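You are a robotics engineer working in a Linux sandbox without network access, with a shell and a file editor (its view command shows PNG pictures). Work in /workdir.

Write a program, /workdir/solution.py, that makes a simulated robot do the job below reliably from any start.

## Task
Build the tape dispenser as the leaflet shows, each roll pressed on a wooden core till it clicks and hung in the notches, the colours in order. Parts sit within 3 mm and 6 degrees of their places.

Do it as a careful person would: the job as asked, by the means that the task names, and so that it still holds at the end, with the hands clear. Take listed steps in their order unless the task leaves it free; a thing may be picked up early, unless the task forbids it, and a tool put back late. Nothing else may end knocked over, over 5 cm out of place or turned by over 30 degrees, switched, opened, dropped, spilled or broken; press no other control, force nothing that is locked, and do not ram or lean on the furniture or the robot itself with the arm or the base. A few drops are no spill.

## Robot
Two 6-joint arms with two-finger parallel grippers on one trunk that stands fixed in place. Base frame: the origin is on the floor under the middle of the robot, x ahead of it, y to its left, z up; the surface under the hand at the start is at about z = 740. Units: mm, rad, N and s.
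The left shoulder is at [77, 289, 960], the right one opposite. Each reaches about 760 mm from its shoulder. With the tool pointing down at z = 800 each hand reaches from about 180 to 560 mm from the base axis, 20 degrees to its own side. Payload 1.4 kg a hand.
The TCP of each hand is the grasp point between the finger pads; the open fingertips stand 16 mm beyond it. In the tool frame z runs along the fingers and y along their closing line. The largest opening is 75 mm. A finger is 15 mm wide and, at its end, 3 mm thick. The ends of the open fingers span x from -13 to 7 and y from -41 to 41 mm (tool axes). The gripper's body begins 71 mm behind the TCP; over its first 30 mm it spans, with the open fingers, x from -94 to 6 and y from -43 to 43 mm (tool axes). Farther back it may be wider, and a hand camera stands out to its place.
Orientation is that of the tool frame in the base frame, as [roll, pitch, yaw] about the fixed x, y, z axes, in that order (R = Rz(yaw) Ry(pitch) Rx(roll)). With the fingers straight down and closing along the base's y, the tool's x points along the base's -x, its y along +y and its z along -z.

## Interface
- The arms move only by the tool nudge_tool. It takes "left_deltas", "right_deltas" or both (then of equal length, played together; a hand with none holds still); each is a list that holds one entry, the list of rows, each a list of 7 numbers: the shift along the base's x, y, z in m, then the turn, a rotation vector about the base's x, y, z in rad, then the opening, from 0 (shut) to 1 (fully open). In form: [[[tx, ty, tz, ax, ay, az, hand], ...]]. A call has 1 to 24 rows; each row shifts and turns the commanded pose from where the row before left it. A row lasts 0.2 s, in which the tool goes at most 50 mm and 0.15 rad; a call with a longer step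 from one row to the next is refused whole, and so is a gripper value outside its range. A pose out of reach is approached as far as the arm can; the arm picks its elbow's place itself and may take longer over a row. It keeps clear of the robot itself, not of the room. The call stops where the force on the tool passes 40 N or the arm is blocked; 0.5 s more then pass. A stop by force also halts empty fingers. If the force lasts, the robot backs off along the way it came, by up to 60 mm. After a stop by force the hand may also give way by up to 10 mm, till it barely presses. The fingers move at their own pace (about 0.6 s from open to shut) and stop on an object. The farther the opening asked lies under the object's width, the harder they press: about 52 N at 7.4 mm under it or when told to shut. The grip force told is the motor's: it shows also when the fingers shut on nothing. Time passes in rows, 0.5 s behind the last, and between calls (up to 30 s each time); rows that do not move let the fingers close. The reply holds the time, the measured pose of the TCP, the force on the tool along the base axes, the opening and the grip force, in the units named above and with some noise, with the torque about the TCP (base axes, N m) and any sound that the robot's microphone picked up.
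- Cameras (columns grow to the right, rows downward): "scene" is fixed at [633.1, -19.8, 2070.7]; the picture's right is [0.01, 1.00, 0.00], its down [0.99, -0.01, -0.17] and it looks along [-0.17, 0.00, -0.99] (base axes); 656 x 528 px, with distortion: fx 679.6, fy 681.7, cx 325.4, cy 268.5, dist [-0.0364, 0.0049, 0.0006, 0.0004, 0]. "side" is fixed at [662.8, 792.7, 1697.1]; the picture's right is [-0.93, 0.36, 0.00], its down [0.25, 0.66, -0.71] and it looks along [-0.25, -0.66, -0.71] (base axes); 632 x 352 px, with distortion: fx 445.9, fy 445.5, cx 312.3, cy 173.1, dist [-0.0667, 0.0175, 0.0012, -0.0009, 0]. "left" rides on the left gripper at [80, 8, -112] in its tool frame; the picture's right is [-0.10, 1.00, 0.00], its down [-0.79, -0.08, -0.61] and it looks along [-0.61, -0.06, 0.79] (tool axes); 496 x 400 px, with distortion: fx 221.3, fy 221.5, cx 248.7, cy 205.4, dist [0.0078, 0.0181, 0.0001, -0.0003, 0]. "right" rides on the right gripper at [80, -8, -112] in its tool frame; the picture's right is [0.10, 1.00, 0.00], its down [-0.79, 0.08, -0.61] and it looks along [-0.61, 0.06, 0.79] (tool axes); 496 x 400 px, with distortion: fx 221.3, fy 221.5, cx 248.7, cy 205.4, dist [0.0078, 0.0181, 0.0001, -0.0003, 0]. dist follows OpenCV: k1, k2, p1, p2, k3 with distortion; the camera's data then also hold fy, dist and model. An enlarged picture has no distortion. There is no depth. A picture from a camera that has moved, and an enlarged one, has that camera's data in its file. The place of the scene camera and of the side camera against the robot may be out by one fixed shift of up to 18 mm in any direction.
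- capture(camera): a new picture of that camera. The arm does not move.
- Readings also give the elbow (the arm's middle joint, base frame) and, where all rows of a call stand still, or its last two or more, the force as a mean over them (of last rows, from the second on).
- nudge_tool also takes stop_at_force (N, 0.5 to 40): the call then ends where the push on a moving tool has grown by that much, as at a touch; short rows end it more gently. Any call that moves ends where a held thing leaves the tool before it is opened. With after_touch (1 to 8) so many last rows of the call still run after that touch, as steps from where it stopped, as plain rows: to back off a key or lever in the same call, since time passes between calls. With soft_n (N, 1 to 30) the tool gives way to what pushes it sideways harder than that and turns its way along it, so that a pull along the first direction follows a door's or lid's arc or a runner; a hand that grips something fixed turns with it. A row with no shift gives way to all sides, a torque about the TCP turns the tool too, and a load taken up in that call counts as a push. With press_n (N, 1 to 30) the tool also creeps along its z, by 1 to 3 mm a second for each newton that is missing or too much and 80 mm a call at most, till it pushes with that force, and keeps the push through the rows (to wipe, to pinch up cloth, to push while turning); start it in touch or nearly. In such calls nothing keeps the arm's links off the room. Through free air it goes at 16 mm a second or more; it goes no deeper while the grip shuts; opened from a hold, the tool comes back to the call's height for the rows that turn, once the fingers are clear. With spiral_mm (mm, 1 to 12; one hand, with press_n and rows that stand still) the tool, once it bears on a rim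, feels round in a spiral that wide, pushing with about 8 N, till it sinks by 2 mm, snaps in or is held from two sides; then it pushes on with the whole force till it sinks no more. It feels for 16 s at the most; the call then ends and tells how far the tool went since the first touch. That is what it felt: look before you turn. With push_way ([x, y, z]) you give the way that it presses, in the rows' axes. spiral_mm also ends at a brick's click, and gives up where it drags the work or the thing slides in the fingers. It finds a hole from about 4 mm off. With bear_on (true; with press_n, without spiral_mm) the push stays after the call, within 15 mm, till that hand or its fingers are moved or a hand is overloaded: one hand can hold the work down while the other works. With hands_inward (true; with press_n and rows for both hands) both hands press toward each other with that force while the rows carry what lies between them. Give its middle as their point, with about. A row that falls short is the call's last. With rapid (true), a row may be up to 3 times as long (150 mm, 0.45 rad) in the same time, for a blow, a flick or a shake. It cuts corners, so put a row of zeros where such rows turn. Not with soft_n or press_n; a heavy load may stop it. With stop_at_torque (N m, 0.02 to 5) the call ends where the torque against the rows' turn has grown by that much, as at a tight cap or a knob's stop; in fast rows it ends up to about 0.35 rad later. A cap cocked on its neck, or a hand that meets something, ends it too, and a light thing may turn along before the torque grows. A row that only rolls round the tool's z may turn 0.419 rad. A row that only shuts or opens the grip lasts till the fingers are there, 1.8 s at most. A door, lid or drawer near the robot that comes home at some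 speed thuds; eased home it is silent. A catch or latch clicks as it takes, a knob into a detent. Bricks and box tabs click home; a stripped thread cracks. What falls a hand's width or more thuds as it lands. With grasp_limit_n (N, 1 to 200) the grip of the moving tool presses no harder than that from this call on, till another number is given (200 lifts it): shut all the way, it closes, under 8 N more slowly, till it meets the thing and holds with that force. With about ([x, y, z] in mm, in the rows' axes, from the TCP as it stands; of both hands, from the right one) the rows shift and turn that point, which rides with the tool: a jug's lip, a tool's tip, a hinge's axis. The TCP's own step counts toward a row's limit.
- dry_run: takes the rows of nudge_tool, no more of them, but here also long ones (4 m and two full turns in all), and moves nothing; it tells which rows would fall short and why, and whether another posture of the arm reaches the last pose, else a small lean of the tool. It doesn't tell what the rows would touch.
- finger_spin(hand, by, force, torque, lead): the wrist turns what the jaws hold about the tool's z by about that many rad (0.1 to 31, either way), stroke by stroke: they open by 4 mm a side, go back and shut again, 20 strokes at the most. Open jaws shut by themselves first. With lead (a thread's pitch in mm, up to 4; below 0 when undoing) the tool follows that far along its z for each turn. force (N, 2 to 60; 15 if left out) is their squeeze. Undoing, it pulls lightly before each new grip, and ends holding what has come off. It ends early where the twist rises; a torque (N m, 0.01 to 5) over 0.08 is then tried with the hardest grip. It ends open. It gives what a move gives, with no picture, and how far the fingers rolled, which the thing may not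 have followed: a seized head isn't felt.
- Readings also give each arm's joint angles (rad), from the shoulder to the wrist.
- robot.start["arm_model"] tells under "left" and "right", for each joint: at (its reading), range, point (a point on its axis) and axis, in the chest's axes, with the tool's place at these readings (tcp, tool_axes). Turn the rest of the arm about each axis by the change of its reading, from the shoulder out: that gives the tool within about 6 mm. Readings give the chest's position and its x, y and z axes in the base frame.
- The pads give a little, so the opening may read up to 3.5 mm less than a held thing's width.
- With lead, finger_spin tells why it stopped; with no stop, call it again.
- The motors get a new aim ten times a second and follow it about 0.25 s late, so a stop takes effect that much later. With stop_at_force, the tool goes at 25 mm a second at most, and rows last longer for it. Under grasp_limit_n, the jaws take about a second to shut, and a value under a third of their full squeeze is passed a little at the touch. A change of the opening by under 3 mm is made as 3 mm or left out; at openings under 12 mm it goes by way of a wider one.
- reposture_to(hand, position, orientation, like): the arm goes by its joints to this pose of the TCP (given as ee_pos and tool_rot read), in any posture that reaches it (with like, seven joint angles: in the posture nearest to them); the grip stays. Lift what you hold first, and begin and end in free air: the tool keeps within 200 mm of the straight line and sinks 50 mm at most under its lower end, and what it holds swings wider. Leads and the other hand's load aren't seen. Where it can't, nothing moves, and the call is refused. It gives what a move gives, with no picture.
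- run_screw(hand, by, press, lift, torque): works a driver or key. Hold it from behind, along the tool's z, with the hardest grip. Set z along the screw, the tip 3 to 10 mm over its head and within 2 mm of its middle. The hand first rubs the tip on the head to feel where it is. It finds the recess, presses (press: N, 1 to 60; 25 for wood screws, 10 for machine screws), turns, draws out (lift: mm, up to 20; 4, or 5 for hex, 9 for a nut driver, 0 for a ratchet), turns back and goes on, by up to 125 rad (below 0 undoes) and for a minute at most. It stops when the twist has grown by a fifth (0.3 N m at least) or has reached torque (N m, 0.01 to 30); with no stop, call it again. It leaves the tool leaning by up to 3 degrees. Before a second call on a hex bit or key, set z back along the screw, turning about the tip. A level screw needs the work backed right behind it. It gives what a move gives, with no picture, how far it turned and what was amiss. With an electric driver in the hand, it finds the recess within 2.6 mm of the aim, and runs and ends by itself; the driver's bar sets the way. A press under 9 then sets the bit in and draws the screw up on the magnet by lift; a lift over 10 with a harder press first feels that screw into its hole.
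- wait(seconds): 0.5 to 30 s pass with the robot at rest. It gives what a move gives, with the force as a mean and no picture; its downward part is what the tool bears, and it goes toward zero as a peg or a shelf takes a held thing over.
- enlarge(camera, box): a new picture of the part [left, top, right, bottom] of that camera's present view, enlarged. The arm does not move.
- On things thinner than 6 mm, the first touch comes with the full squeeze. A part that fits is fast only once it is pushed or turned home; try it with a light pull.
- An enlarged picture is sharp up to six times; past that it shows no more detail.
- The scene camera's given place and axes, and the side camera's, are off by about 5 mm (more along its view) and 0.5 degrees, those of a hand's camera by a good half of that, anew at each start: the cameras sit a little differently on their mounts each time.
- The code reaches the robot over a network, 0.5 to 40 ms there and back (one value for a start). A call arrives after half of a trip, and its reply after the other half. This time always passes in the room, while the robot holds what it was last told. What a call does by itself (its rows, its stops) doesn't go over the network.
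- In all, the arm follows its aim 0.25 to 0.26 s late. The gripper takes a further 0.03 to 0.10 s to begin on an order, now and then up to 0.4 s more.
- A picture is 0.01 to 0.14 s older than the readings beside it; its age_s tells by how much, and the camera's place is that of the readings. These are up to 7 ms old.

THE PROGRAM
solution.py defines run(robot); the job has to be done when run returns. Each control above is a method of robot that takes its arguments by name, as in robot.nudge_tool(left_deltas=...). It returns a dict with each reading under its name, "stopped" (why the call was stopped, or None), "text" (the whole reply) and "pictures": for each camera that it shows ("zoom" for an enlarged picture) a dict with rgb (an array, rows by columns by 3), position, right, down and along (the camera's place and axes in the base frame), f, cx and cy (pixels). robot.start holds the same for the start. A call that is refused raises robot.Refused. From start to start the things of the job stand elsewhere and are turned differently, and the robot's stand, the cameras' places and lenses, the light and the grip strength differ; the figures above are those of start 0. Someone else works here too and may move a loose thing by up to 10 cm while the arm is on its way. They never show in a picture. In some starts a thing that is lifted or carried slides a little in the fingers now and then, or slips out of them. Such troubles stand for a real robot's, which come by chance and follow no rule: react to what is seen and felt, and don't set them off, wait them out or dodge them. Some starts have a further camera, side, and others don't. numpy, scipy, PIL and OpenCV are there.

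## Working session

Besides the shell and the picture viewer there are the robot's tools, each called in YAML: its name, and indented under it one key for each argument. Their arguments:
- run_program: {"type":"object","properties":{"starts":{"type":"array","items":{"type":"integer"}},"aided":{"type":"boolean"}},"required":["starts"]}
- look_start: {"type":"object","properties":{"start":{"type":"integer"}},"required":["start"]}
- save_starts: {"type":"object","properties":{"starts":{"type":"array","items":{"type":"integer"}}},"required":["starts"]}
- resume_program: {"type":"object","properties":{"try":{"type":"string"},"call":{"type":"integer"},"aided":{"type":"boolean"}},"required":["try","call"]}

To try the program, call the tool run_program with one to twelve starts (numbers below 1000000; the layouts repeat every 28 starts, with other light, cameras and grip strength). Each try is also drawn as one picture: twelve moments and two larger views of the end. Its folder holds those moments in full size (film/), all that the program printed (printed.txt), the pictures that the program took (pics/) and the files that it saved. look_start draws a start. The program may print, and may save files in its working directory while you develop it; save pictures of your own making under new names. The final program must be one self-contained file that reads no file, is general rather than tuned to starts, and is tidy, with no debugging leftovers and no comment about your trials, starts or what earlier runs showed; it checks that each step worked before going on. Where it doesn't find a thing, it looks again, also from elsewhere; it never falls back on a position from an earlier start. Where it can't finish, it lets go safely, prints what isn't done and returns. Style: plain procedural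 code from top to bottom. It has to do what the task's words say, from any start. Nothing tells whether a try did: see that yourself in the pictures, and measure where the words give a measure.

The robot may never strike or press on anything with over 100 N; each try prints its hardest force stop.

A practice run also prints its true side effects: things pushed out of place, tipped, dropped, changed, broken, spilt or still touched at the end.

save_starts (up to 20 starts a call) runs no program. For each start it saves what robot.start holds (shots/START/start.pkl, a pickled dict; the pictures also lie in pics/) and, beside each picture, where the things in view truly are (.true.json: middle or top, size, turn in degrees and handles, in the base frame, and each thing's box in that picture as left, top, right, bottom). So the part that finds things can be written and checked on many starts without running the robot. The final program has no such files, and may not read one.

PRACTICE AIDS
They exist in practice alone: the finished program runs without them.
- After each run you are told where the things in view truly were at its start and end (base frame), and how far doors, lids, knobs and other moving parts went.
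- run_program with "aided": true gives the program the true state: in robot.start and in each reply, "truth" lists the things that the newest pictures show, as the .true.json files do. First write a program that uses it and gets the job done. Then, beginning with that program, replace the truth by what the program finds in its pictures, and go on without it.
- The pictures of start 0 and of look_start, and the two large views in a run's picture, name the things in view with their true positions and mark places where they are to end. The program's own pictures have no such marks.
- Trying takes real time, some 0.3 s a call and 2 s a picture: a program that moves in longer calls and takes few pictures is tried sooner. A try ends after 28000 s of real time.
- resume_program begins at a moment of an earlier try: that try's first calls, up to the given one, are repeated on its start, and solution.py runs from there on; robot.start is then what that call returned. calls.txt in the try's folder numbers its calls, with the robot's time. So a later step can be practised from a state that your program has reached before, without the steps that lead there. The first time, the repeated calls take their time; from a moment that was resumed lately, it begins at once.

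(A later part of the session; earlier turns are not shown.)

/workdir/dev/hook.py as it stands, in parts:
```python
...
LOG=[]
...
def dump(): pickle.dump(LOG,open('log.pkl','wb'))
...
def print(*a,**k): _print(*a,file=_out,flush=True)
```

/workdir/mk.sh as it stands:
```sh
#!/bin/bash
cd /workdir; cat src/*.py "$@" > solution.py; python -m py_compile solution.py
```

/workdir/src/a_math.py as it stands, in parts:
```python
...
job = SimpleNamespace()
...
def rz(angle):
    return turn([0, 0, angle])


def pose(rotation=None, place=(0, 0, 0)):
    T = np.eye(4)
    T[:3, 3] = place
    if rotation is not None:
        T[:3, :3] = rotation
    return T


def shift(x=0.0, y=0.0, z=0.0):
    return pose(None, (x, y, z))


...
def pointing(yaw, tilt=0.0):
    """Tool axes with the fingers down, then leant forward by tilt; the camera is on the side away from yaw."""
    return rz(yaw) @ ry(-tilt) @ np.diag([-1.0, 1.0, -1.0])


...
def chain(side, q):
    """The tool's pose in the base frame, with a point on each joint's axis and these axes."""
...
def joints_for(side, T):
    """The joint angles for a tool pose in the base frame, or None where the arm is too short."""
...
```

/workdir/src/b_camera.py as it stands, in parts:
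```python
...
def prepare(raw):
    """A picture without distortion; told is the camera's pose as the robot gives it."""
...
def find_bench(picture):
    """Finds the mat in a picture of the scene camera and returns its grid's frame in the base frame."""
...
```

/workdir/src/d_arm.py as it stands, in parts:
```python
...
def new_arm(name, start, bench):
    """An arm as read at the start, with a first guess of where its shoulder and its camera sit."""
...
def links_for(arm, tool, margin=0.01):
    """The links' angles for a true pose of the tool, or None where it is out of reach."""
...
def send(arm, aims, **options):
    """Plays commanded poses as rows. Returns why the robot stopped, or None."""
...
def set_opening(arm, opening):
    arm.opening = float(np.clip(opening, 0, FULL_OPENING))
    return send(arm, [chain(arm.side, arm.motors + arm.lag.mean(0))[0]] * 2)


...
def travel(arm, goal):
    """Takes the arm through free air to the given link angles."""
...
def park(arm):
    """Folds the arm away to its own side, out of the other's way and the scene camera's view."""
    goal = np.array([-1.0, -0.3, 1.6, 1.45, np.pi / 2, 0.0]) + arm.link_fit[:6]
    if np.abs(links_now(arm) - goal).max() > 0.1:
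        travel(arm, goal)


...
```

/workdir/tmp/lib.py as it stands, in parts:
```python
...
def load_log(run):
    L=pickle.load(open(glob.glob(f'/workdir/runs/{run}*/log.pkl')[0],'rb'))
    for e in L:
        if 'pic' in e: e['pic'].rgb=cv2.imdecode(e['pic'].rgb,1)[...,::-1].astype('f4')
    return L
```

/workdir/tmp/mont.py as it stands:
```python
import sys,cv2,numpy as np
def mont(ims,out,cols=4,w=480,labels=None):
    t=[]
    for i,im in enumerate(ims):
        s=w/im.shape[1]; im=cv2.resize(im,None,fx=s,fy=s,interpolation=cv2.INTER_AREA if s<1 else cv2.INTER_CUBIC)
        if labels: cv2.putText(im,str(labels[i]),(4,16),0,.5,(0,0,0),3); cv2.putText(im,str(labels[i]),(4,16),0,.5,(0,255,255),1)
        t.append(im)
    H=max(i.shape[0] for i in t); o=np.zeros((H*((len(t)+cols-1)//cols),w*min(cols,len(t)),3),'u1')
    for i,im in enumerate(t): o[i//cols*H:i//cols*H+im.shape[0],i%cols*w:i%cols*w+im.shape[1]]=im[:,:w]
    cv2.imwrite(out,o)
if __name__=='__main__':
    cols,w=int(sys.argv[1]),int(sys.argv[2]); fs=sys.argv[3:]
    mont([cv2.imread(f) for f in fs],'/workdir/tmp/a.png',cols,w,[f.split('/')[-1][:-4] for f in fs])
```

View /workdir/tmp/a.png

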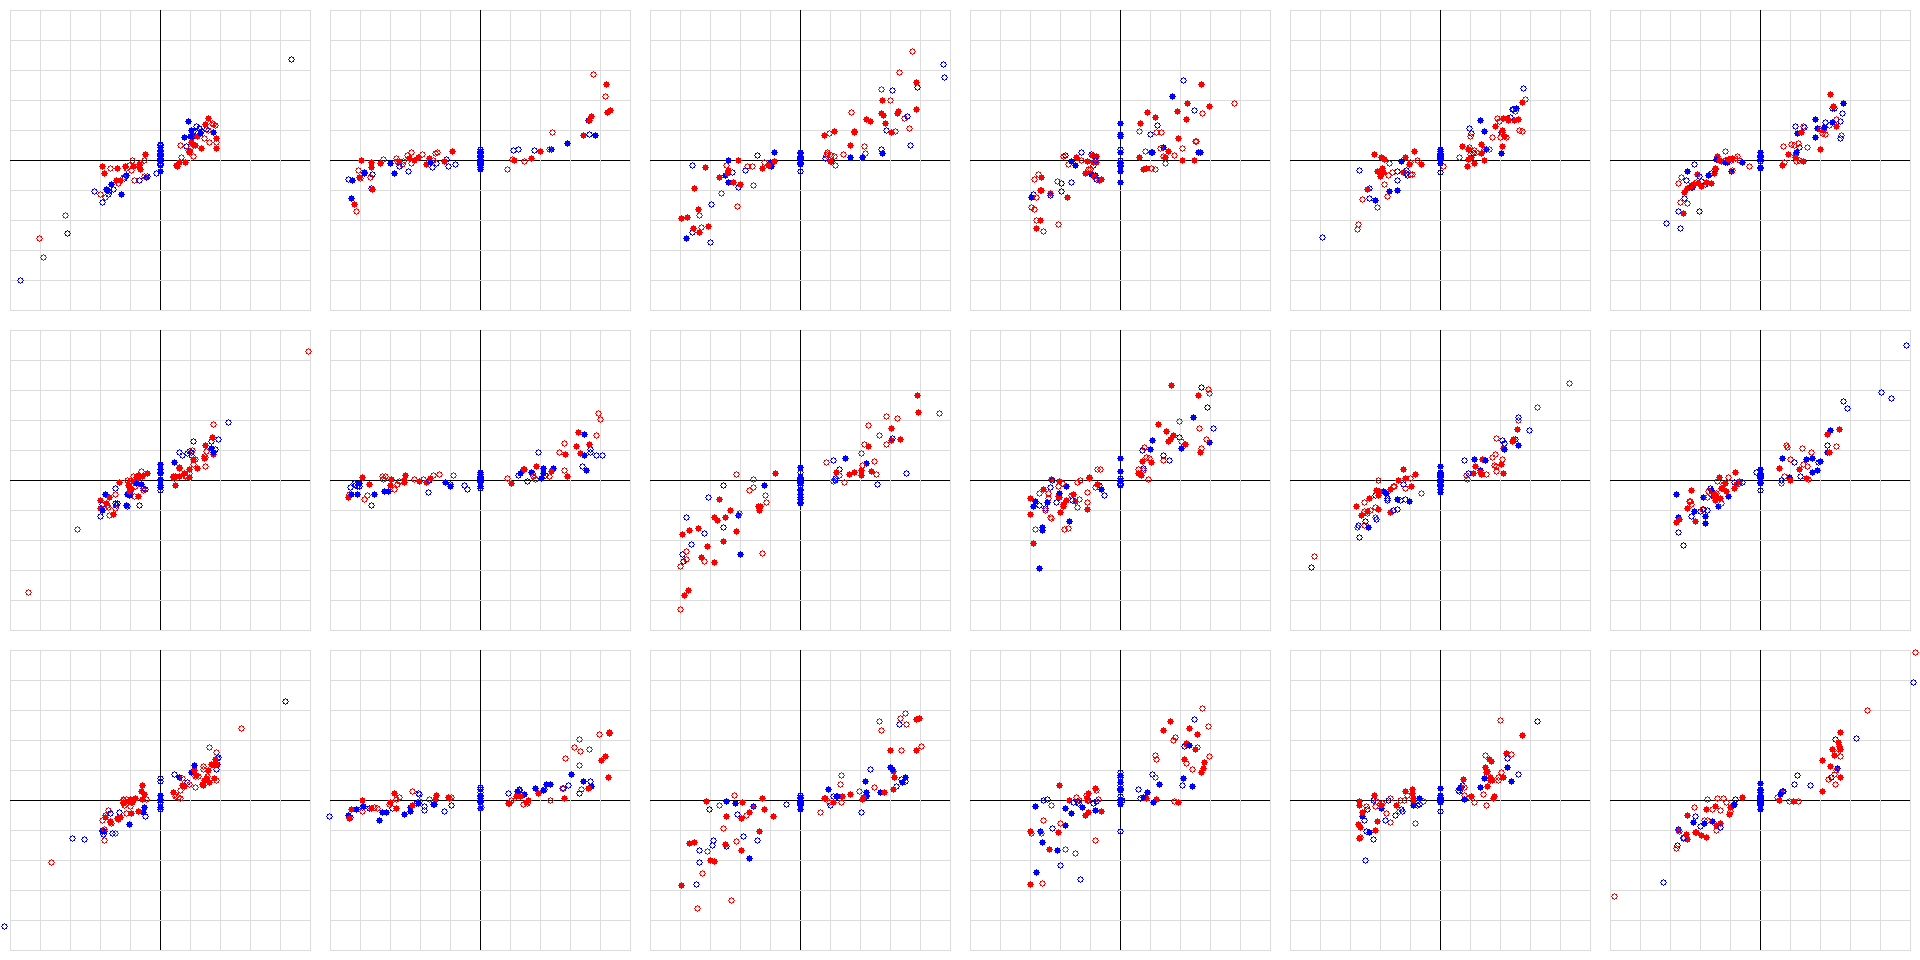

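```bash
cd /workdir; cat > tmp/t.py <<'E'
exec(open('tmp/lib.py').read())
from scipy.optimize import least_squares
L=[e for e in load_log('013') if e['kind']=='raw']
X=np.array([e['aim']-e['m'] for e in L])*1e3;Y=np.array([e['got']-e['m'] for e in L])*1e3;big=np.array([e['big'] for e in L])
R=X-Y;P=np.roll(R,1,0);D=X-P;Yp=np.roll(Y,1,0)  # P = standing lag before, D = change of command
for i in range(3):
  k=np.arange(i*110,i*110+110);k=k[~big[k]]
  for j in range(6):
    def f(p,F):
        x=X[k,j]+F@p[4:]; 
        return np.maximum(x-p[0],0)*p[3]+np.minimum(x+p[1],0)*p[3]+p[2]*x-Y[k,j]
    out=[]
    for F in(np.zeros((len(k),0)),P[k][:,[j]],np.c_[P[k,j],np.delete(D[k],j,1)],np.c_[P[k,j],np.delete(Y[k],j,1)],np.c_[P[k,j],np.delete(X[k],j,1)]):
        r=least_squares(f,np.r_[[4,15,8,6,6,6][j],[4,15,8,6,6,6][j],.1,.8,np.zeros(F.shape[1])],args=(F,));out.append(r)
    print(i,j,'rms',np.array([np.sqrt(np.mean(r.fun**2)) for r in out]),out[1].x,out[2].x[5:],out[3].x[5:])
E
python tmp/t.py
```

```text
0 0 rms [1.57 1.21 1.2  1.12 1.2 ] [-0.98  1.81  0.41  0.15 -0.57] [-0.01 -0.01  0.   -0.04  0.02] [0.09 0.03 0.09 0.16 0.1 ]
0 1 rms [1.47 1.42 1.39 1.33 1.4 ] [ 9.35 16.28  0.02  0.76  0.09] [ 0.01 -0.04  0.01 -0.04  0.03] [ 0.18 -0.16 -0.01  0.18 -0.02]
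0 2 rms [2.84 2.77 2.65 2.51 2.55] [ 8.65 10.43  0.26  0.63 -0.16] [-0.07 -0.01  0.09  0.06 -0.09] [-0.04 -0.37 -0.11  0.23 -0.18]
0 3 rms [3.08 3.07 2.78 2.71 2.8 ] [ 6.52  7.32  0.34  0.34 -0.09] [ 0.1  -0.03 -0.15 -0.14  0.05] [ 0.28 -0.14 -0.3  -0.26  0.13]
0 4 rms [1.9  1.88 1.81 1.84 1.85] [ 6.86  8.91  0.3   0.64 -0.13] [-0.03 -0.06 -0.03  0.02 -0.01] [ 0.23  0.04 -0.    0.05  0.06]
0 5 rms [1.66 1.64 1.61 1.6  1.58] [ 4.03  5.48  0.05  0.74 -0.06] [-0.04 -0.01 -0.04 -0.   -0.02] [ 0.01 -0.09 -0.07  0.    0.04]
1 0 rms [1.46 1.28 1.25 1.21 1.26] [ 0.21  2.12  0.19  0.44 -0.38] [ 0.01  0.01 -0.03  0.03  0.02] [ 0.    0.01 -0.    0.16  0.06]
1 1 rms [1.4  1.28 1.13 1.11 1.1 ] [10.89 23.35  0.06  0.61  0.16] [ 0.09 -0.12 -0.06  0.05 -0.1 ] [ 0.03 -0.21 -0.11  0.11 -0.2 ]
1 2 rms [3.11 2.97 2.89 2.89 2.74] [15.26 11.86  0.31  1.08  0.22] [-0.08  0.03  0.1  -0.1   0.08] [-0.15 -0.24 -0.01 -0.29  0.17]
1 3 rms [2.6  2.58 2.52 2.48 2.54] [-0.85 10.83  0.34  0.36 -0.1 ] [ 0.05 -0.02 -0.05  0.06  0.02] [ 0.05  0.   -0.16  0.06 -0.02]
1 4 rms [1.56 1.53 1.52 1.45 1.51] [ 6.01  7.1   0.27  0.52 -0.18] [ 0.03 -0.01  0.01 -0.01  0.02] [ 0.17  0.02 -0.    0.04  0.09]
1 5 rms [1.73 1.63 1.59 1.55 1.5 ] [ 8.48  8.35  0.34  0.61 -0.23] [ 0.04 -0.03 -0.03 -0.    0.01] [ 0.13  0.04 -0.06  0.04  0.1 ]
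2 0 rms [1.45 1.26 1.18 1.21 1.23] [-1.8   2.64  0.29  0.28 -0.41] [ 0.03 -0.01 -0.01 -0.08  0.02] [ 0.12 -0.05 -0.    0.08  0.04]
2 1 rms [1.68 1.58 1.45 1.37 1.49] [11.33 21.84  0.06  0.67  0.13] [-0.16 -0.05  0.04 -0.14 -0.01] [-0.13 -0.34 -0.29  0.09 -0.03]
2 2 rms [3.37 3.37 3.11 2.98 3.13] [9.87 5.89 0.16 0.62 0.01] [0.08 0.12 0.11 0.14 0.11] [-0.08 -0.48 -0.25  0.05  0.17]
2 3 rms [3.63 3.59 3.02 2.87 3.3 ] [0.4  7.13 0.25 0.41 0.17] [-0.28 -0.15 -0.11 -0.09  0.07] [-0.34 -0.16 -0.49 -0.32  0.17]
2 4 rms [2.09 2.08 1.94 1.87 2.01] [ 1.68  6.71  0.08  0.5  -0.1 ] [ 0.03 -0.01 -0.04 -0.14 -0.03] [ 0.42 -0.08 -0.2  -0.13  0.14]
2 5 rms [1.63 1.62 1.54 1.52 1.5 ] [ 5.21  5.89  0.22  0.5  -0.08] [ 0.11  0.02 -0.02 -0.   -0.04] [ 0.27 -0.03  0.02  0.02  0.09]
```

```bash
cd /workdir; cat > dev/e8.py <<'E'
def run(robot):
  try:
    job.robot=robot; sc=prepare(robot.start['pictures']['scene']); bench=find_bench(sc); job.things=[]
    L,R=[new_arm(n,robot.start,bench) for n in('left','right')]
    park(R);a=L
    T=pose(pointing(np.pi/2,.6),(300,100,110));travel(a,links_for(a,T));set_opening(a,75);A=a.aim.copy()
    def test(tag,seqs,n=14):
        for k in range(n):
            send(a,seqs[k%2]+[seqs[k%2][-1]]*3)
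            LOG.append(dict(kind='raw',tag=tag,k=k,got=a.motors.copy(),aim=joints_for(1,a.aim),F=a.force.copy()))
    def ramp(f,n): return [[f(1-k/n) for k in range(1,n+1)],[f(k/n) for k in range(1,n+1)]]
    for n in(1,2,4,8,16): test('z2/%d'%n,ramp(lambda s:shift(z=2*s)@A,n))
    test('z.4/1',ramp(lambda s:shift(z=.4*s)@A,1))
    for n in(1,4): test('rot6mrad/%d'%n,ramp(lambda s:A@pose(rz(.006*s)),n))
    for n in(4,20): test('z16/%d'%n,ramp(lambda s:shift(z=16*s)@A,n))
    tail=np.r_[3,6,9,11,np.linspace(12,16,13)]
    test('z16tail',[[shift(z=16-t)@A for t in tail],[shift(z=t)@A for t in tail]])
  except Exception: traceback.print_exc()
  dump()
E
./mk.sh dev/hook.py dev/e8.py
```

```text
(no output)
```

run_program:
  starts: [0]
  aided: true

```text
start 0: the program ran to its end; ended at 407 s after 158 calls; force stops 0; side effects: none; picture: runs/014_start0/film.png
truly, at the start (base frame, mm): dispenser base middle [426.0, -74.0, 748.0], turned -136.0 degrees; notched cheek middle [624.0, 107.0, 772.0], turned -135.0 degrees; notched cheek middle [598.0, 82.0, 772.0], turned -135.0 degrees; notched cheek middle [573.0, 57.0, 772.0], turned -135.0 degrees; notched cheek middle [547.0, 31.0, 772.0], turned -135.0 degrees; notched cheek middle [522.0, 6.0, 772.0], turned -135.0 degrees; combed rail middle [484.0, 124.0, 757.0], turned -135.0 degrees; wooden core middle [302.0, 24.0, 754.0], turned 118.0 degrees; wooden core middle [271.0, -331.0, 754.0], turned -2.0 degrees; wooden core middle [377.0, 44.0, 754.0], turned 98.0 degrees; wooden core middle [377.0, 135.0, 754.0], turned 51.0 degrees; red tape roll middle [368.0, -408.0, 747.0], turned 143.0 degrees; yellow tape roll middle [230.0, -55.0, 747.0], turned 105.0 degrees; green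 tape roll middle [205.0, -292.0, 747.0], turned -139.0 degrees; blue tape roll middle [187.0, -154.0, 747.0], turned -127.0 degrees; leaflet middle [558.0, -211.0, 873.0], turned -136.0 degrees
truly, at the end (base frame, mm): dispenser base middle [426.0, -74.0, 748.0], turned -136.0 degrees; notched cheek middle [624.0, 107.0, 772.0], turned -135.0 degrees; notched cheek middle [598.0, 82.0, 772.0], turned -135.0 degrees; notched cheek middle [573.0, 57.0, 772.0], turned -135.0 degrees; notched cheek middle [547.0, 31.0, 772.0], turned -135.0 degrees; notched cheek middle [522.0, 6.0, 772.0], turned -135.0 degrees; combed rail middle [484.0, 124.0, 757.0], turned -135.0 degrees; wooden core middle [302.0, 24.0, 754.0], turned 118.0 degrees; wooden core middle [271.0, -331.0, 754.0], turned -2.0 degrees; wooden core middle [377.0, 44.0, 754.0], turned 98.0 degrees; wooden core middle [377.0, 135.0, 754.0], turned 51.0 degrees; red tape roll middle [368.0, -408.0, 747.0], turned 143.0 degrees; yellow tape roll middle [230.0, -55.0, 747.0], turned 105.0 degrees; green tape roll middle [205.0, -292.0, 747.0], turned -139.0 degrees; blue tape roll middle [187.0, -154.0, 747.0], turned -127.0 degrees; leaflet middle [558.0, -211.0, 873.0], turned -136.0 degrees
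```

```bash
cd /workdir; cat > tmp/t.py <<'E'
exec(open('tmp/lib.py').read())
L=[e for e in load_log('014') if e['kind']=='raw']
for tag in dict.fromkeys(e['tag'] for e in L):
    E=[e for e in L if e['tag']==tag and e['k']>1]
    sd=lambda f:np.sqrt(np.mean([np.var([f(e) for e in E if e['k']%2==m],axis=0,ddof=1) for m in(0,1)],0))
    half=lambda f:(np.mean([f(e) for e in E if e['k']%2==0],0)-np.mean([f(e) for e in E if e['k']%2==1],0))/2
    print('%-12s'%tag,'F',sd(lambda e:e['F']),'q',sd(lambda e:e['got'])*1e3,'tcp',sd(lambda e:chain(1,e['got'])[0][:3,3]),'lag',half(lambda e:e['aim']-e['got']).round(4)*1e3)
E
python tmp/t.py
```

```text
z2/1         F [0.4  0.54 0.65] q [0.46 0.18 0.63 1.08 0.21 0.27] tcp [0.16 0.19 0.13] lag [ 0.1  1.7  1.4 -2.9 -0.  -0. ]
z2/2         F [0.81 0.66 0.37] q [0.69 0.21 0.42 0.21 0.2  0.29] tcp [0.24 0.21 0.08] lag [-0.2  1.7  1.6 -3.4 -0.  -0.1]
z2/4         F [0.55 0.37 0.56] q [0.56 0.29 0.12 0.17 0.2  0.23] tcp [0.19 0.15 0.12] lag [ 0.1  1.7  1.6 -3.4  0.   0. ]
z2/8         F [0.74 0.82 0.48] q [0.32 0.17 0.49 0.45 0.02 0.15] tcp [0.09 0.13 0.07] lag [ 0.1  1.7  1.6 -3.3  0.  -0. ]
z2/16        F [0.42 0.71 0.42] q [0.4  0.09 0.15 0.12 0.2  0.23] tcp [0.12 0.14 0.05] lag [-0.1  1.7  1.7 -3.5 -0.   0. ]
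z.4/1        F [0.43 0.51 0.35] q [0.07 0.14 0.33 0.34 0.25 0.04] tcp [0.07 0.05 0.08] lag [-0.   0.4  0.4 -0.7 -0.  -0. ]
rot6mrad/1   F [0.7  0.81 0.41] q [0.09 0.12 0.29 0.07 0.42 0.06] tcp [0.06 0.09 0.12] lag [-0.3 -0.   0.   0.  -0.1  2.7]
rot6mrad/4   F [0.64 0.75 0.53] q [0.38 0.2  0.61 0.77 0.   0.19] tcp [0.14 0.13 0.06] lag [-0.4 -0.   0.1 -0.1 -0.2  2.7]
z16/4        F [0.45 0.59 0.8 ] q [0.65 0.53 3.18 2.8  0.11 0.21] tcp [0.52 0.48 0.73] lag [ 0.1 12.5  9.5 -8.1  0.3 -0.1]
z16/20       F [0.38 0.45 0.47] q [0.77 0.67 3.16 1.98 0.33 0.25] tcp [0.5  0.56 0.74] lag [ 0.2 12.6  9.2 -9.7  0.3  0. ]
z16tail      F [0.56 0.63 0.53] q [0.39 0.31 1.89 1.59 0.27 0.29] tcp [0.33 0.4  0.51] lag [ -0.1  12.6   8.8 -10.8  -0.   -0.1]
```

```bash
cd /workdir; ls; ls src dev tmp; cat mk.sh; wc -l src/*.py
```

```text
__pycache__
dev
mk.sh
pics
runs
shots
solution.py
src
start0
tmp
dev:
e1.py
e2.py
e3.py
e4.py
e5.py
e6.py
e7.py
e8.py
hook.py
x_kin.py
x_mat.py
x_rig.py

src:
a_math.py
b_camera.py
c_shapes.py
d_arm.py

tmp:
C17.pkl
V.pkl
a.png
b.png
cal.py
cal24.pkl
cal3.pkl
common.py
fit.py
fr.pkl
fr.py
kin0.py
lib.py
m0.png
m1.png
m2.png
m3.png
m4.png
mont.py
t.py
tab.py
truths.txt
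#!/bin/bash
cd /workdir; cat src/*.py "$@" > solution.py; python -m py_compile solution.py
  142 src/a_math.py
  176 src/b_camera.py
  172 src/c_shapes.py
  323 src/d_arm.py
  813 total
```

```bash
cd /workdir; cat src/a_math.py src/b_camera.py
```

```text
"""Builds the tape dispenser of the leaflet with two soft arms.

All places are kept in the frame of the grid on the cutting mat (x along the bench, y away from the robot, z up,
mm), which every camera can see. The arms are calibrated against that grid, and each grasp and each fit is
steered by pictures from the hand's own camera.
"""
import itertools
from types import SimpleNamespace

import cv2
import numpy as np
from scipy.spatial import ConvexHull
from scipy.spatial.transform import Rotation

job = SimpleNamespace()


class Trouble(Exception):
    """A step that cannot go on as planned."""


# ---------------------------------------------------------------- poses

def turn(vector):
    return cv2.Rodrigues(np.asarray(vector, float))[0]


def rx(angle):
    return turn([angle, 0, 0])


def ry(angle):
    return turn([0, angle, 0])


def rz(angle):
    return turn([0, 0, angle])


def pose(rotation=None, place=(0, 0, 0)):
    T = np.eye(4)
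    T[:3, 3] = place
    if rotation is not None:
        T[:3, :3] = rotation
    return T


def shift(x=0.0, y=0.0, z=0.0):
    return pose(None, (x, y, z))


def flat(x, y, yaw=0.0, z=0.0):
    return pose(rz(yaw), (x, y, z))


def yaw_of(T):
    return np.arctan2(T[1, 0], T[0, 0])


def inverse(T):
    return pose(T[:3, :3].T, -T[:3, :3].T @ T[:3, 3])


def apply(T, points):
    return np.asarray(points, float) @ T[:3, :3].T + T[:3, 3]


def twist(T, x):
    """T shifted by x[:3] and turned about its own origin by x[3:], both in the outer axes."""
    return pose(turn(x[3:]) @ T[:3, :3], T[:3, 3] + x[:3])


def gap(T, origin):
    """The twist that leads from origin to T."""
    return np.r_[T[:3, 3] - origin[:3, 3], Rotation.from_matrix(T[:3, :3] @ origin[:3, :3].T).as_rotvec()]


def between(first, last, step, step_angle=0.1):
    """Poses along the straight way from first (left out) to last."""
    x = gap(last, first)
    count = int(max(np.linalg.norm(x[:3]) / step, np.linalg.norm(x[3:]) / step_angle)) + 1
    return [twist(first, x * k / count) for k in range(1, count + 1)]


def pointing(yaw, tilt=0.0):
    """Tool axes with the fingers down, then leant forward by tilt; the camera is on the side away from yaw."""
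    return rz(yaw) @ ry(-tilt) @ np.diag([-1.0, 1.0, -1.0])


# ---------------------------------------------------------------- kinematics

JOINT_LOW = np.array([-2.58, -1.53, 0.04, -1.535, 0.04, -2.059])
JOINT_HIGH = np.array([3.01, 2.05, 3.05, 1.535, 3.10, 2.059])
UPPER_ARM, FOREARM, FOREARM_BEND = 264.0, np.hypot(60.0, 245.0), np.arctan2(60.0, 245.0)


def chain(side, q):
    """The tool's pose in the base frame, with a point on each joint's axis and these axes."""
    R0 = rz(-side * q[0])
    R1, R2, R3 = (R0 @ ry(angle) for angle in np.cumsum(q[1:4]))
    R4 = R3 @ rx(-side * q[4])
    R5 = R4 @ ry(q[5])
    points = np.cumsum([(60, 300 * side, 960), 20 * R0[:, 0], UPPER_ARM * R1[:, 2], R2 @ (-60, 0, 245),
                        74 * R3[:, 2], (0, 0, 0)], axis=0)
    axes = np.array([(0, 0, -side), R0[:, 1], R0[:, 1], R0[:, 1], -side * R3[:, 0], R4[:, 1]])
    return pose(R5 @ rx(side * np.pi / 2), points[5] + R5 @ (44, -166.3 * side, 0)), points, axes


def jacobian(points, axes, at):
    return np.vstack([np.cross(axes, at - points).T, axes.T])


def joints_for(side, T):
    """The joint angles for a tool pose in the base frame, or None where the arm is too short."""
    wrist = T[:3, 3] - T[:3, :3] @ (44, 0, 166.3) - (60, 300 * side, 960)
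    azimuth = np.arctan2(wrist[1], wrist[0])
    R = rz(-azimuth) @ T[:3, :3]
    swing, pitch = np.arccos(np.clip(-side * R[1, 2], -1, 1)), np.arctan2(R[0, 2], R[2, 2]) % (2 * np.pi)
    out, up = np.hypot(wrist[0], wrist[1]) - 20 - 74 * np.sin(pitch), wrist[2] - 74 * np.cos(pitch)
    cosine = (out ** 2 + up ** 2 - UPPER_ARM ** 2 - FOREARM ** 2) / (2 * UPPER_ARM * FOREARM)
    if abs(cosine) > 1:
        return None
    bend = np.arccos(cosine)
    shoulder = np.arctan2(out, up) - np.arctan2(FOREARM * np.sin(bend), UPPER_ARM + FOREARM * cosine)
    elbow = bend + FOREARM_BEND
    roll = (ry(pitch) @ rx(-side * swing)).T @ R @ rx(-side * np.pi / 2)
    return np.array([-side * azimuth, shoulder, elbow, pitch - shoulder - elbow, swing,
                     np.arctan2(roll[0, 2], roll[0, 0])])


def gravity_load(side, q):
    """The torque of the arm's own weight on each joint, N m."""
    tool, points, axes = chain(side, q)
    masses = ((1, 1.47, points[1:3].mean(0)), (2, 0.98, points[2:4].mean(0)), (3, 0.8, points[4]),
              (5, 0.7, apply(tool, (-44, 0, -110))))
    load = np.zeros(6)
    for last, mass, centre in masses:
        lever = (centre - points[:last + 1]) * mass * 9.81e-3
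        load[:last + 1] += axes[:last + 1, 1] * lever[:, 0] - axes[:last + 1, 0] * lever[:, 1]
    return load


# ---------------------------------------------------------------- pictures and the mat's grid

TABLE_HEIGHT = 740.0
MAT_LOW, MAT_HIGH = np.array([-15.0, -25.0]), np.array([655.0, 265.0])


def prepare(raw):
    """A picture without distortion; told is the camera's pose as the robot gives it."""
    rgb = raw['rgb']
    if 'dist' in raw:
        lens = np.array([[raw['f'], 0, raw['cx']], [0, raw.get('fy', raw['f']), raw['cy']], [0, 0, 1]])
        ideal = np.array([[raw['f'], 0, raw['cx']], [0, raw['f'], raw['cy']], [0, 0, 1]])
        maps = cv2.initUndistortRectifyMap(lens, np.array(raw['dist'], float), None, ideal, rgb.shape[1::-1],
                                           cv2.CV_32F)
        rgb = cv2.remap(rgb, *maps, cv2.INTER_CUBIC, borderMode=cv2.BORDER_REPLICATE)
    axes = Rotation.from_matrix(np.array([raw['right'], raw['down'], raw['along']]).T).as_matrix()
    return SimpleNamespace(rgb=rgb.astype(np.float32), f=raw['f'], centre=np.array([raw['cx'], raw['cy']]) - 0.5,
                           size=np.array(rgb.shape[1::-1]), told=pose(axes, raw['position']), pose=None)


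def photograph(camera, box=None):
    if box is None:
        return prepare(job.robot.capture(camera=camera)['pictures'][camera])
    return prepare(job.robot.enlarge(camera=camera, box=[int(edge) for edge in box])['pictures']['zoom'])


def project(picture, points):
    local = (np.asarray(points, float) - picture.pose[:3, 3]) @ picture.pose[:3, :3]
    return picture.f * local[..., :2] / np.maximum(local[..., 2:], 1e-3) + picture.centre


def in_frame(picture, pixels, border=2):
    return np.all((pixels > border) & (pixels < picture.size - 1 - border), axis=-1)


def rays(picture, pixels):
    return np.concatenate([(pixels - picture.centre) / picture.f, np.ones(pixels.shape[:-1] + (1,))], axis=-1)


def sample(image, pixels):
    """The image's values at any array of pixel places."""
    places = np.clip(pixels, -1e4, 1e4).astype(np.float32).reshape(-1, 2)
    padded = np.concatenate([places, np.zeros((1024 - len(places) % 1024, 2), np.float32)]).reshape(-1, 1024, 2)
    values = cv2.remap(image, padded, None, cv2.INTER_LINEAR).reshape((-1,) + image.shape[2:])
    return values[:len(places)].reshape(pixels.shape[:-1] + image.shape[2:])


def plane_points(low, high, step, z=0.0):
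    x, y = np.meshgrid(np.arange(low[0], high[0], step), np.arange(low[1], high[1], step))
    return np.stack([x, y, np.full(x.shape, z)], axis=-1)


def mat_mask(picture):
    red, green, blue = cv2.split(cv2.GaussianBlur(picture.rgb, (0, 0), 1.2) + 4)
    return ((green > 1.2 * red) & (blue > 0.72 * green) & (blue < 1.25 * green)).astype(np.float32)


def grid_lines(picture):
    """Points on the light lines of the mat, with their normals and strengths."""
    sigma = 1.1 if picture.f < 900 else 1.5
    light = np.log(picture.rgb.mean(2) + 12)
    x = np.arange(-7, 8)
    bell = np.exp(-x * x / 2 / sigma ** 2) / (sigma * np.sqrt(2 * np.pi))
    taps = [bell, bell * x / sigma ** 2, bell * (x * x - sigma ** 2) / sigma ** 4]
    gx, gy, xx, xy, yy = (cv2.sepFilter2D(light, cv2.CV_32F, taps[a], taps[b])
                          for a, b in ((1, 0), (0, 1), (2, 0), (1, 1), (0, 2)))
    root = np.hypot(xx - yy, 2 * xy)
    ridge = (root - xx - yy) / 2
    angle = 0.5 * np.arctan2(-2 * xy, yy - xx)
    offset = (gx * np.cos(angle) + gy * np.sin(angle)) / np.maximum(ridge, 1e-6)
    found = (ridge > 0.004) & (np.abs(offset) < 0.55) & (np.abs(root - ridge) < 0.45 * ridge)
    normals = np.c_[np.cos(angle[found]), np.sin(angle[found])]
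    pixels = np.argwhere(found)[:, ::-1] + offset[found][:, None] * normals
    mask, colour = mat_mask(picture), sample(picture.rgb, pixels)
    keep = (sample(mask, pixels + 3 * sigma * normals) > 0.9) & (sample(mask, pixels - 3 * sigma * normals) > 0.9)
    keep &= colour[:, 1] > 1.05 * colour[:, 0]
    return pixels[keep], normals[keep], ridge[found][keep]


def grid_guesses(picture, lines, guess, spread):
    """Camera poses near guess under which the strong lines fall on a 50 mm grid."""
    pixels, normals, strength = lines
    pick = np.nonzero(strength > 0.45 * np.percentile(strength, 97))[0]
    pick = pick[::len(pick) // 250 + 1]
    first, second = (rays(picture, p[pick]) @ guess[:3, :3].T for p in (pixels, pixels + normals[:, ::-1] * (-1, 1)))
    across = np.argmax(np.abs(np.cross(first, second)[:, :2]), axis=1)
    x = np.random.default_rng(0).multivariate_normal(np.zeros(6), spread, 4000)
    ways = (Rotation.from_rotvec(x[:, 3:]).as_matrix() @ first.T).astype(np.float32)
    reach = (guess[2, 3] + x[:, 2:3]).astype(np.float32) / np.maximum(-ways[:, 2], 0.05)
    score = 0
    for axis in (0, 1):
        phase = (ways[:, axis] * reach)[:, across == axis] * np.float32(2 * np.pi / 50)
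        cosine, sine = np.cos(phase).sum(1), np.sin(phase).sum(1)
        score = score + np.hypot(cosine, sine) / len(pick)
        x[:, axis] += (25 - np.arctan2(sine, cosine) * 25 / np.pi - guess[axis, 3] - x[:, axis]) % 50 - 25
    far = np.einsum('ij,jk,ik->i', x, np.linalg.inv(spread), x)
    return [twist(guess, x[i]) for i in np.argsort(0.004 * far - score)[:4]]


def grid_fit(picture, lines, camera, guess, spread):
    """Refines a camera pose on the grid; also tells how many strong lines' points fit, and their share."""
    pixels, normals, strength = lines
    prior, top, index = np.linalg.inv(spread), np.percentile(strength, 97), np.arange(len(strength))
    strong = strength > 0.45 * top
    local = rays(picture, np.stack([pixels, pixels + normals[:, ::-1] * (-1, 1), pixels + normals]))
    for pitch, width in ((50, 4), (50, 2.5), (50, 1.5), (50, 0.8), (10, 0.6), (10, 0.4), (10, 0.4)):
        ways = local @ camera[:3, :3].T
        hit, along, beside = ways * (camera[2, 3] / np.maximum(-ways[..., 2:], 0.05))
        axis = np.argmin(np.abs(along - hit)[:, :2], axis=1)
        scale = np.abs(beside - hit)[index, axis] + 1e-6
        usable = (np.abs(along - hit)[index, axis] < 0.3 * np.abs(along - hit)[index, 1 - axis]) & (scale < 2.5)
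        error = (hit[index, axis] + camera[axis, 3] + pitch / 2) % pitch - pitch / 2
        slope = np.eye(3)[axis] - np.outer(hit[index, axis] / hit[:, 2], (0, 0, 1))
        J = np.c_[slope, np.cross(hit, slope)]
        weight = (usable & (strong | (pitch == 10))) * np.minimum(2 * strength / top, 1) ** 2
        weight *= 0.02 / (1 + (error / np.maximum(width, 0.5 * scale)) ** 2) ** 2 / (scale ** 2 + (width / 2) ** 2)
        step = np.linalg.solve(J.T * weight @ J + prior, J.T @ (weight * error) + prior @ gap(camera, guess))
        camera = twist(camera, -step)
    fits = usable & strong & (np.abs((hit[index, axis] + camera[axis, 3] + 25) % 50 - 25) < np.maximum(scale, 0.5))
    return camera, fits.sum(), fits.sum() / max((usable & strong).sum(), 1)


def mat_agreement(picture, mask, camera):
    """How well the mat in this picture matches the overview, were it taken from that camera pose."""
    picture.pose = camera
    pixels = project(picture, job.mat_points)
    seen = in_frame(picture, pixels)
    return np.mean((2 * job.mat_seen[seen] - 1) * (sample(mask, pixels[seen]) - mask.mean())) if seen.any() else -1


def localise(picture, guess, spread):
    """Sets the picture's pose from the grid. Returns the number of line points that bear it out, or 0."""
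    lines, doubt = grid_lines(picture), np.sqrt(np.trace(spread[:3, :3]))
    camera, count, share = guess, 0, 0
    if len(lines[2]) > 100:
        starts = grid_guesses(picture, lines, guess, spread) if doubt > 3 else [guess]
        camera, count, share = max((grid_fit(picture, lines, start, guess, spread) for start in starts),
                                   key=lambda fit: fit[1])
    if doubt > 12 and count:
        mask = mat_mask(picture)
        camera = max((shift(50 * i, 50 * j) @ camera for i in range(-2, 3) for j in range(-2, 3)),
                     key=lambda candidate: mat_agreement(picture, mask, candidate))
    x = gap(camera, guess)
    good = count > 60 and share > 0.65 and x @ np.linalg.solve(spread, x) < 50
    picture.pose = camera if good else guess
    return count if good else 0


def find_bench(picture):
    """Finds the mat in a picture of the scene camera and returns its grid's frame in the base frame."""
    picture.pose = shift(z=-TABLE_HEIGHT) @ picture.told
    mask, step, best = mat_mask(picture), 4, (-np.inf, None)
    points = plane_points((-800, -800), (800, 800), step)
    size = ((MAT_HIGH - MAT_LOW) / step).round().astype(int)
    for yaw in np.radians(np.arange(-180, 0, 1.5)):
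        frame = flat(400, 0, yaw)
        view = sample(mask, project(picture, apply(frame, points)))
        inner, outer = (cv2.boxFilter(view, -1, tuple(size + rim), normalize=False) for rim in (0, 16))
        _, score, _, (column, row) = cv2.minMaxLoc(2 * inner - outer)
        if score > best[0]:
            best = score, frame @ shift(*(points[row, column, :2] - (MAT_LOW + MAT_HIGH) / 2))
    if best[0] < 0.2 * size.prod():
        raise Trouble('the cutting mat is not in view')
    guess, lines = inverse(best[1]) @ picture.pose, grid_lines(picture)
    pivot = np.eye(6)
    pivot[:3, 3:] = np.cross(np.eye(3), guess[:3, 3] - (*(MAT_LOW + MAT_HIGH) / 2, 0)).T
    spread = pivot @ np.diag([4, 4, 15, 0.008, 0.008, 0.015]) ** 2 @ pivot.T
    picture.pose = max((grid_fit(picture, lines, start, guess, spread)
                        for start in grid_guesses(picture, lines, guess, spread) + [guess]),
                       key=lambda fit: fit[1])[0]
    job.mat_points = plane_points(MAT_LOW - 60, MAT_HIGH + 60, 6).reshape(-1, 3)
    job.mat_seen = sample(mask, project(picture, job.mat_points))
    bench = picture.told @ inverse(picture.pose)
    return flat(*bench[:2, 3], yaw_of(bench), TABLE_HEIGHT)
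```

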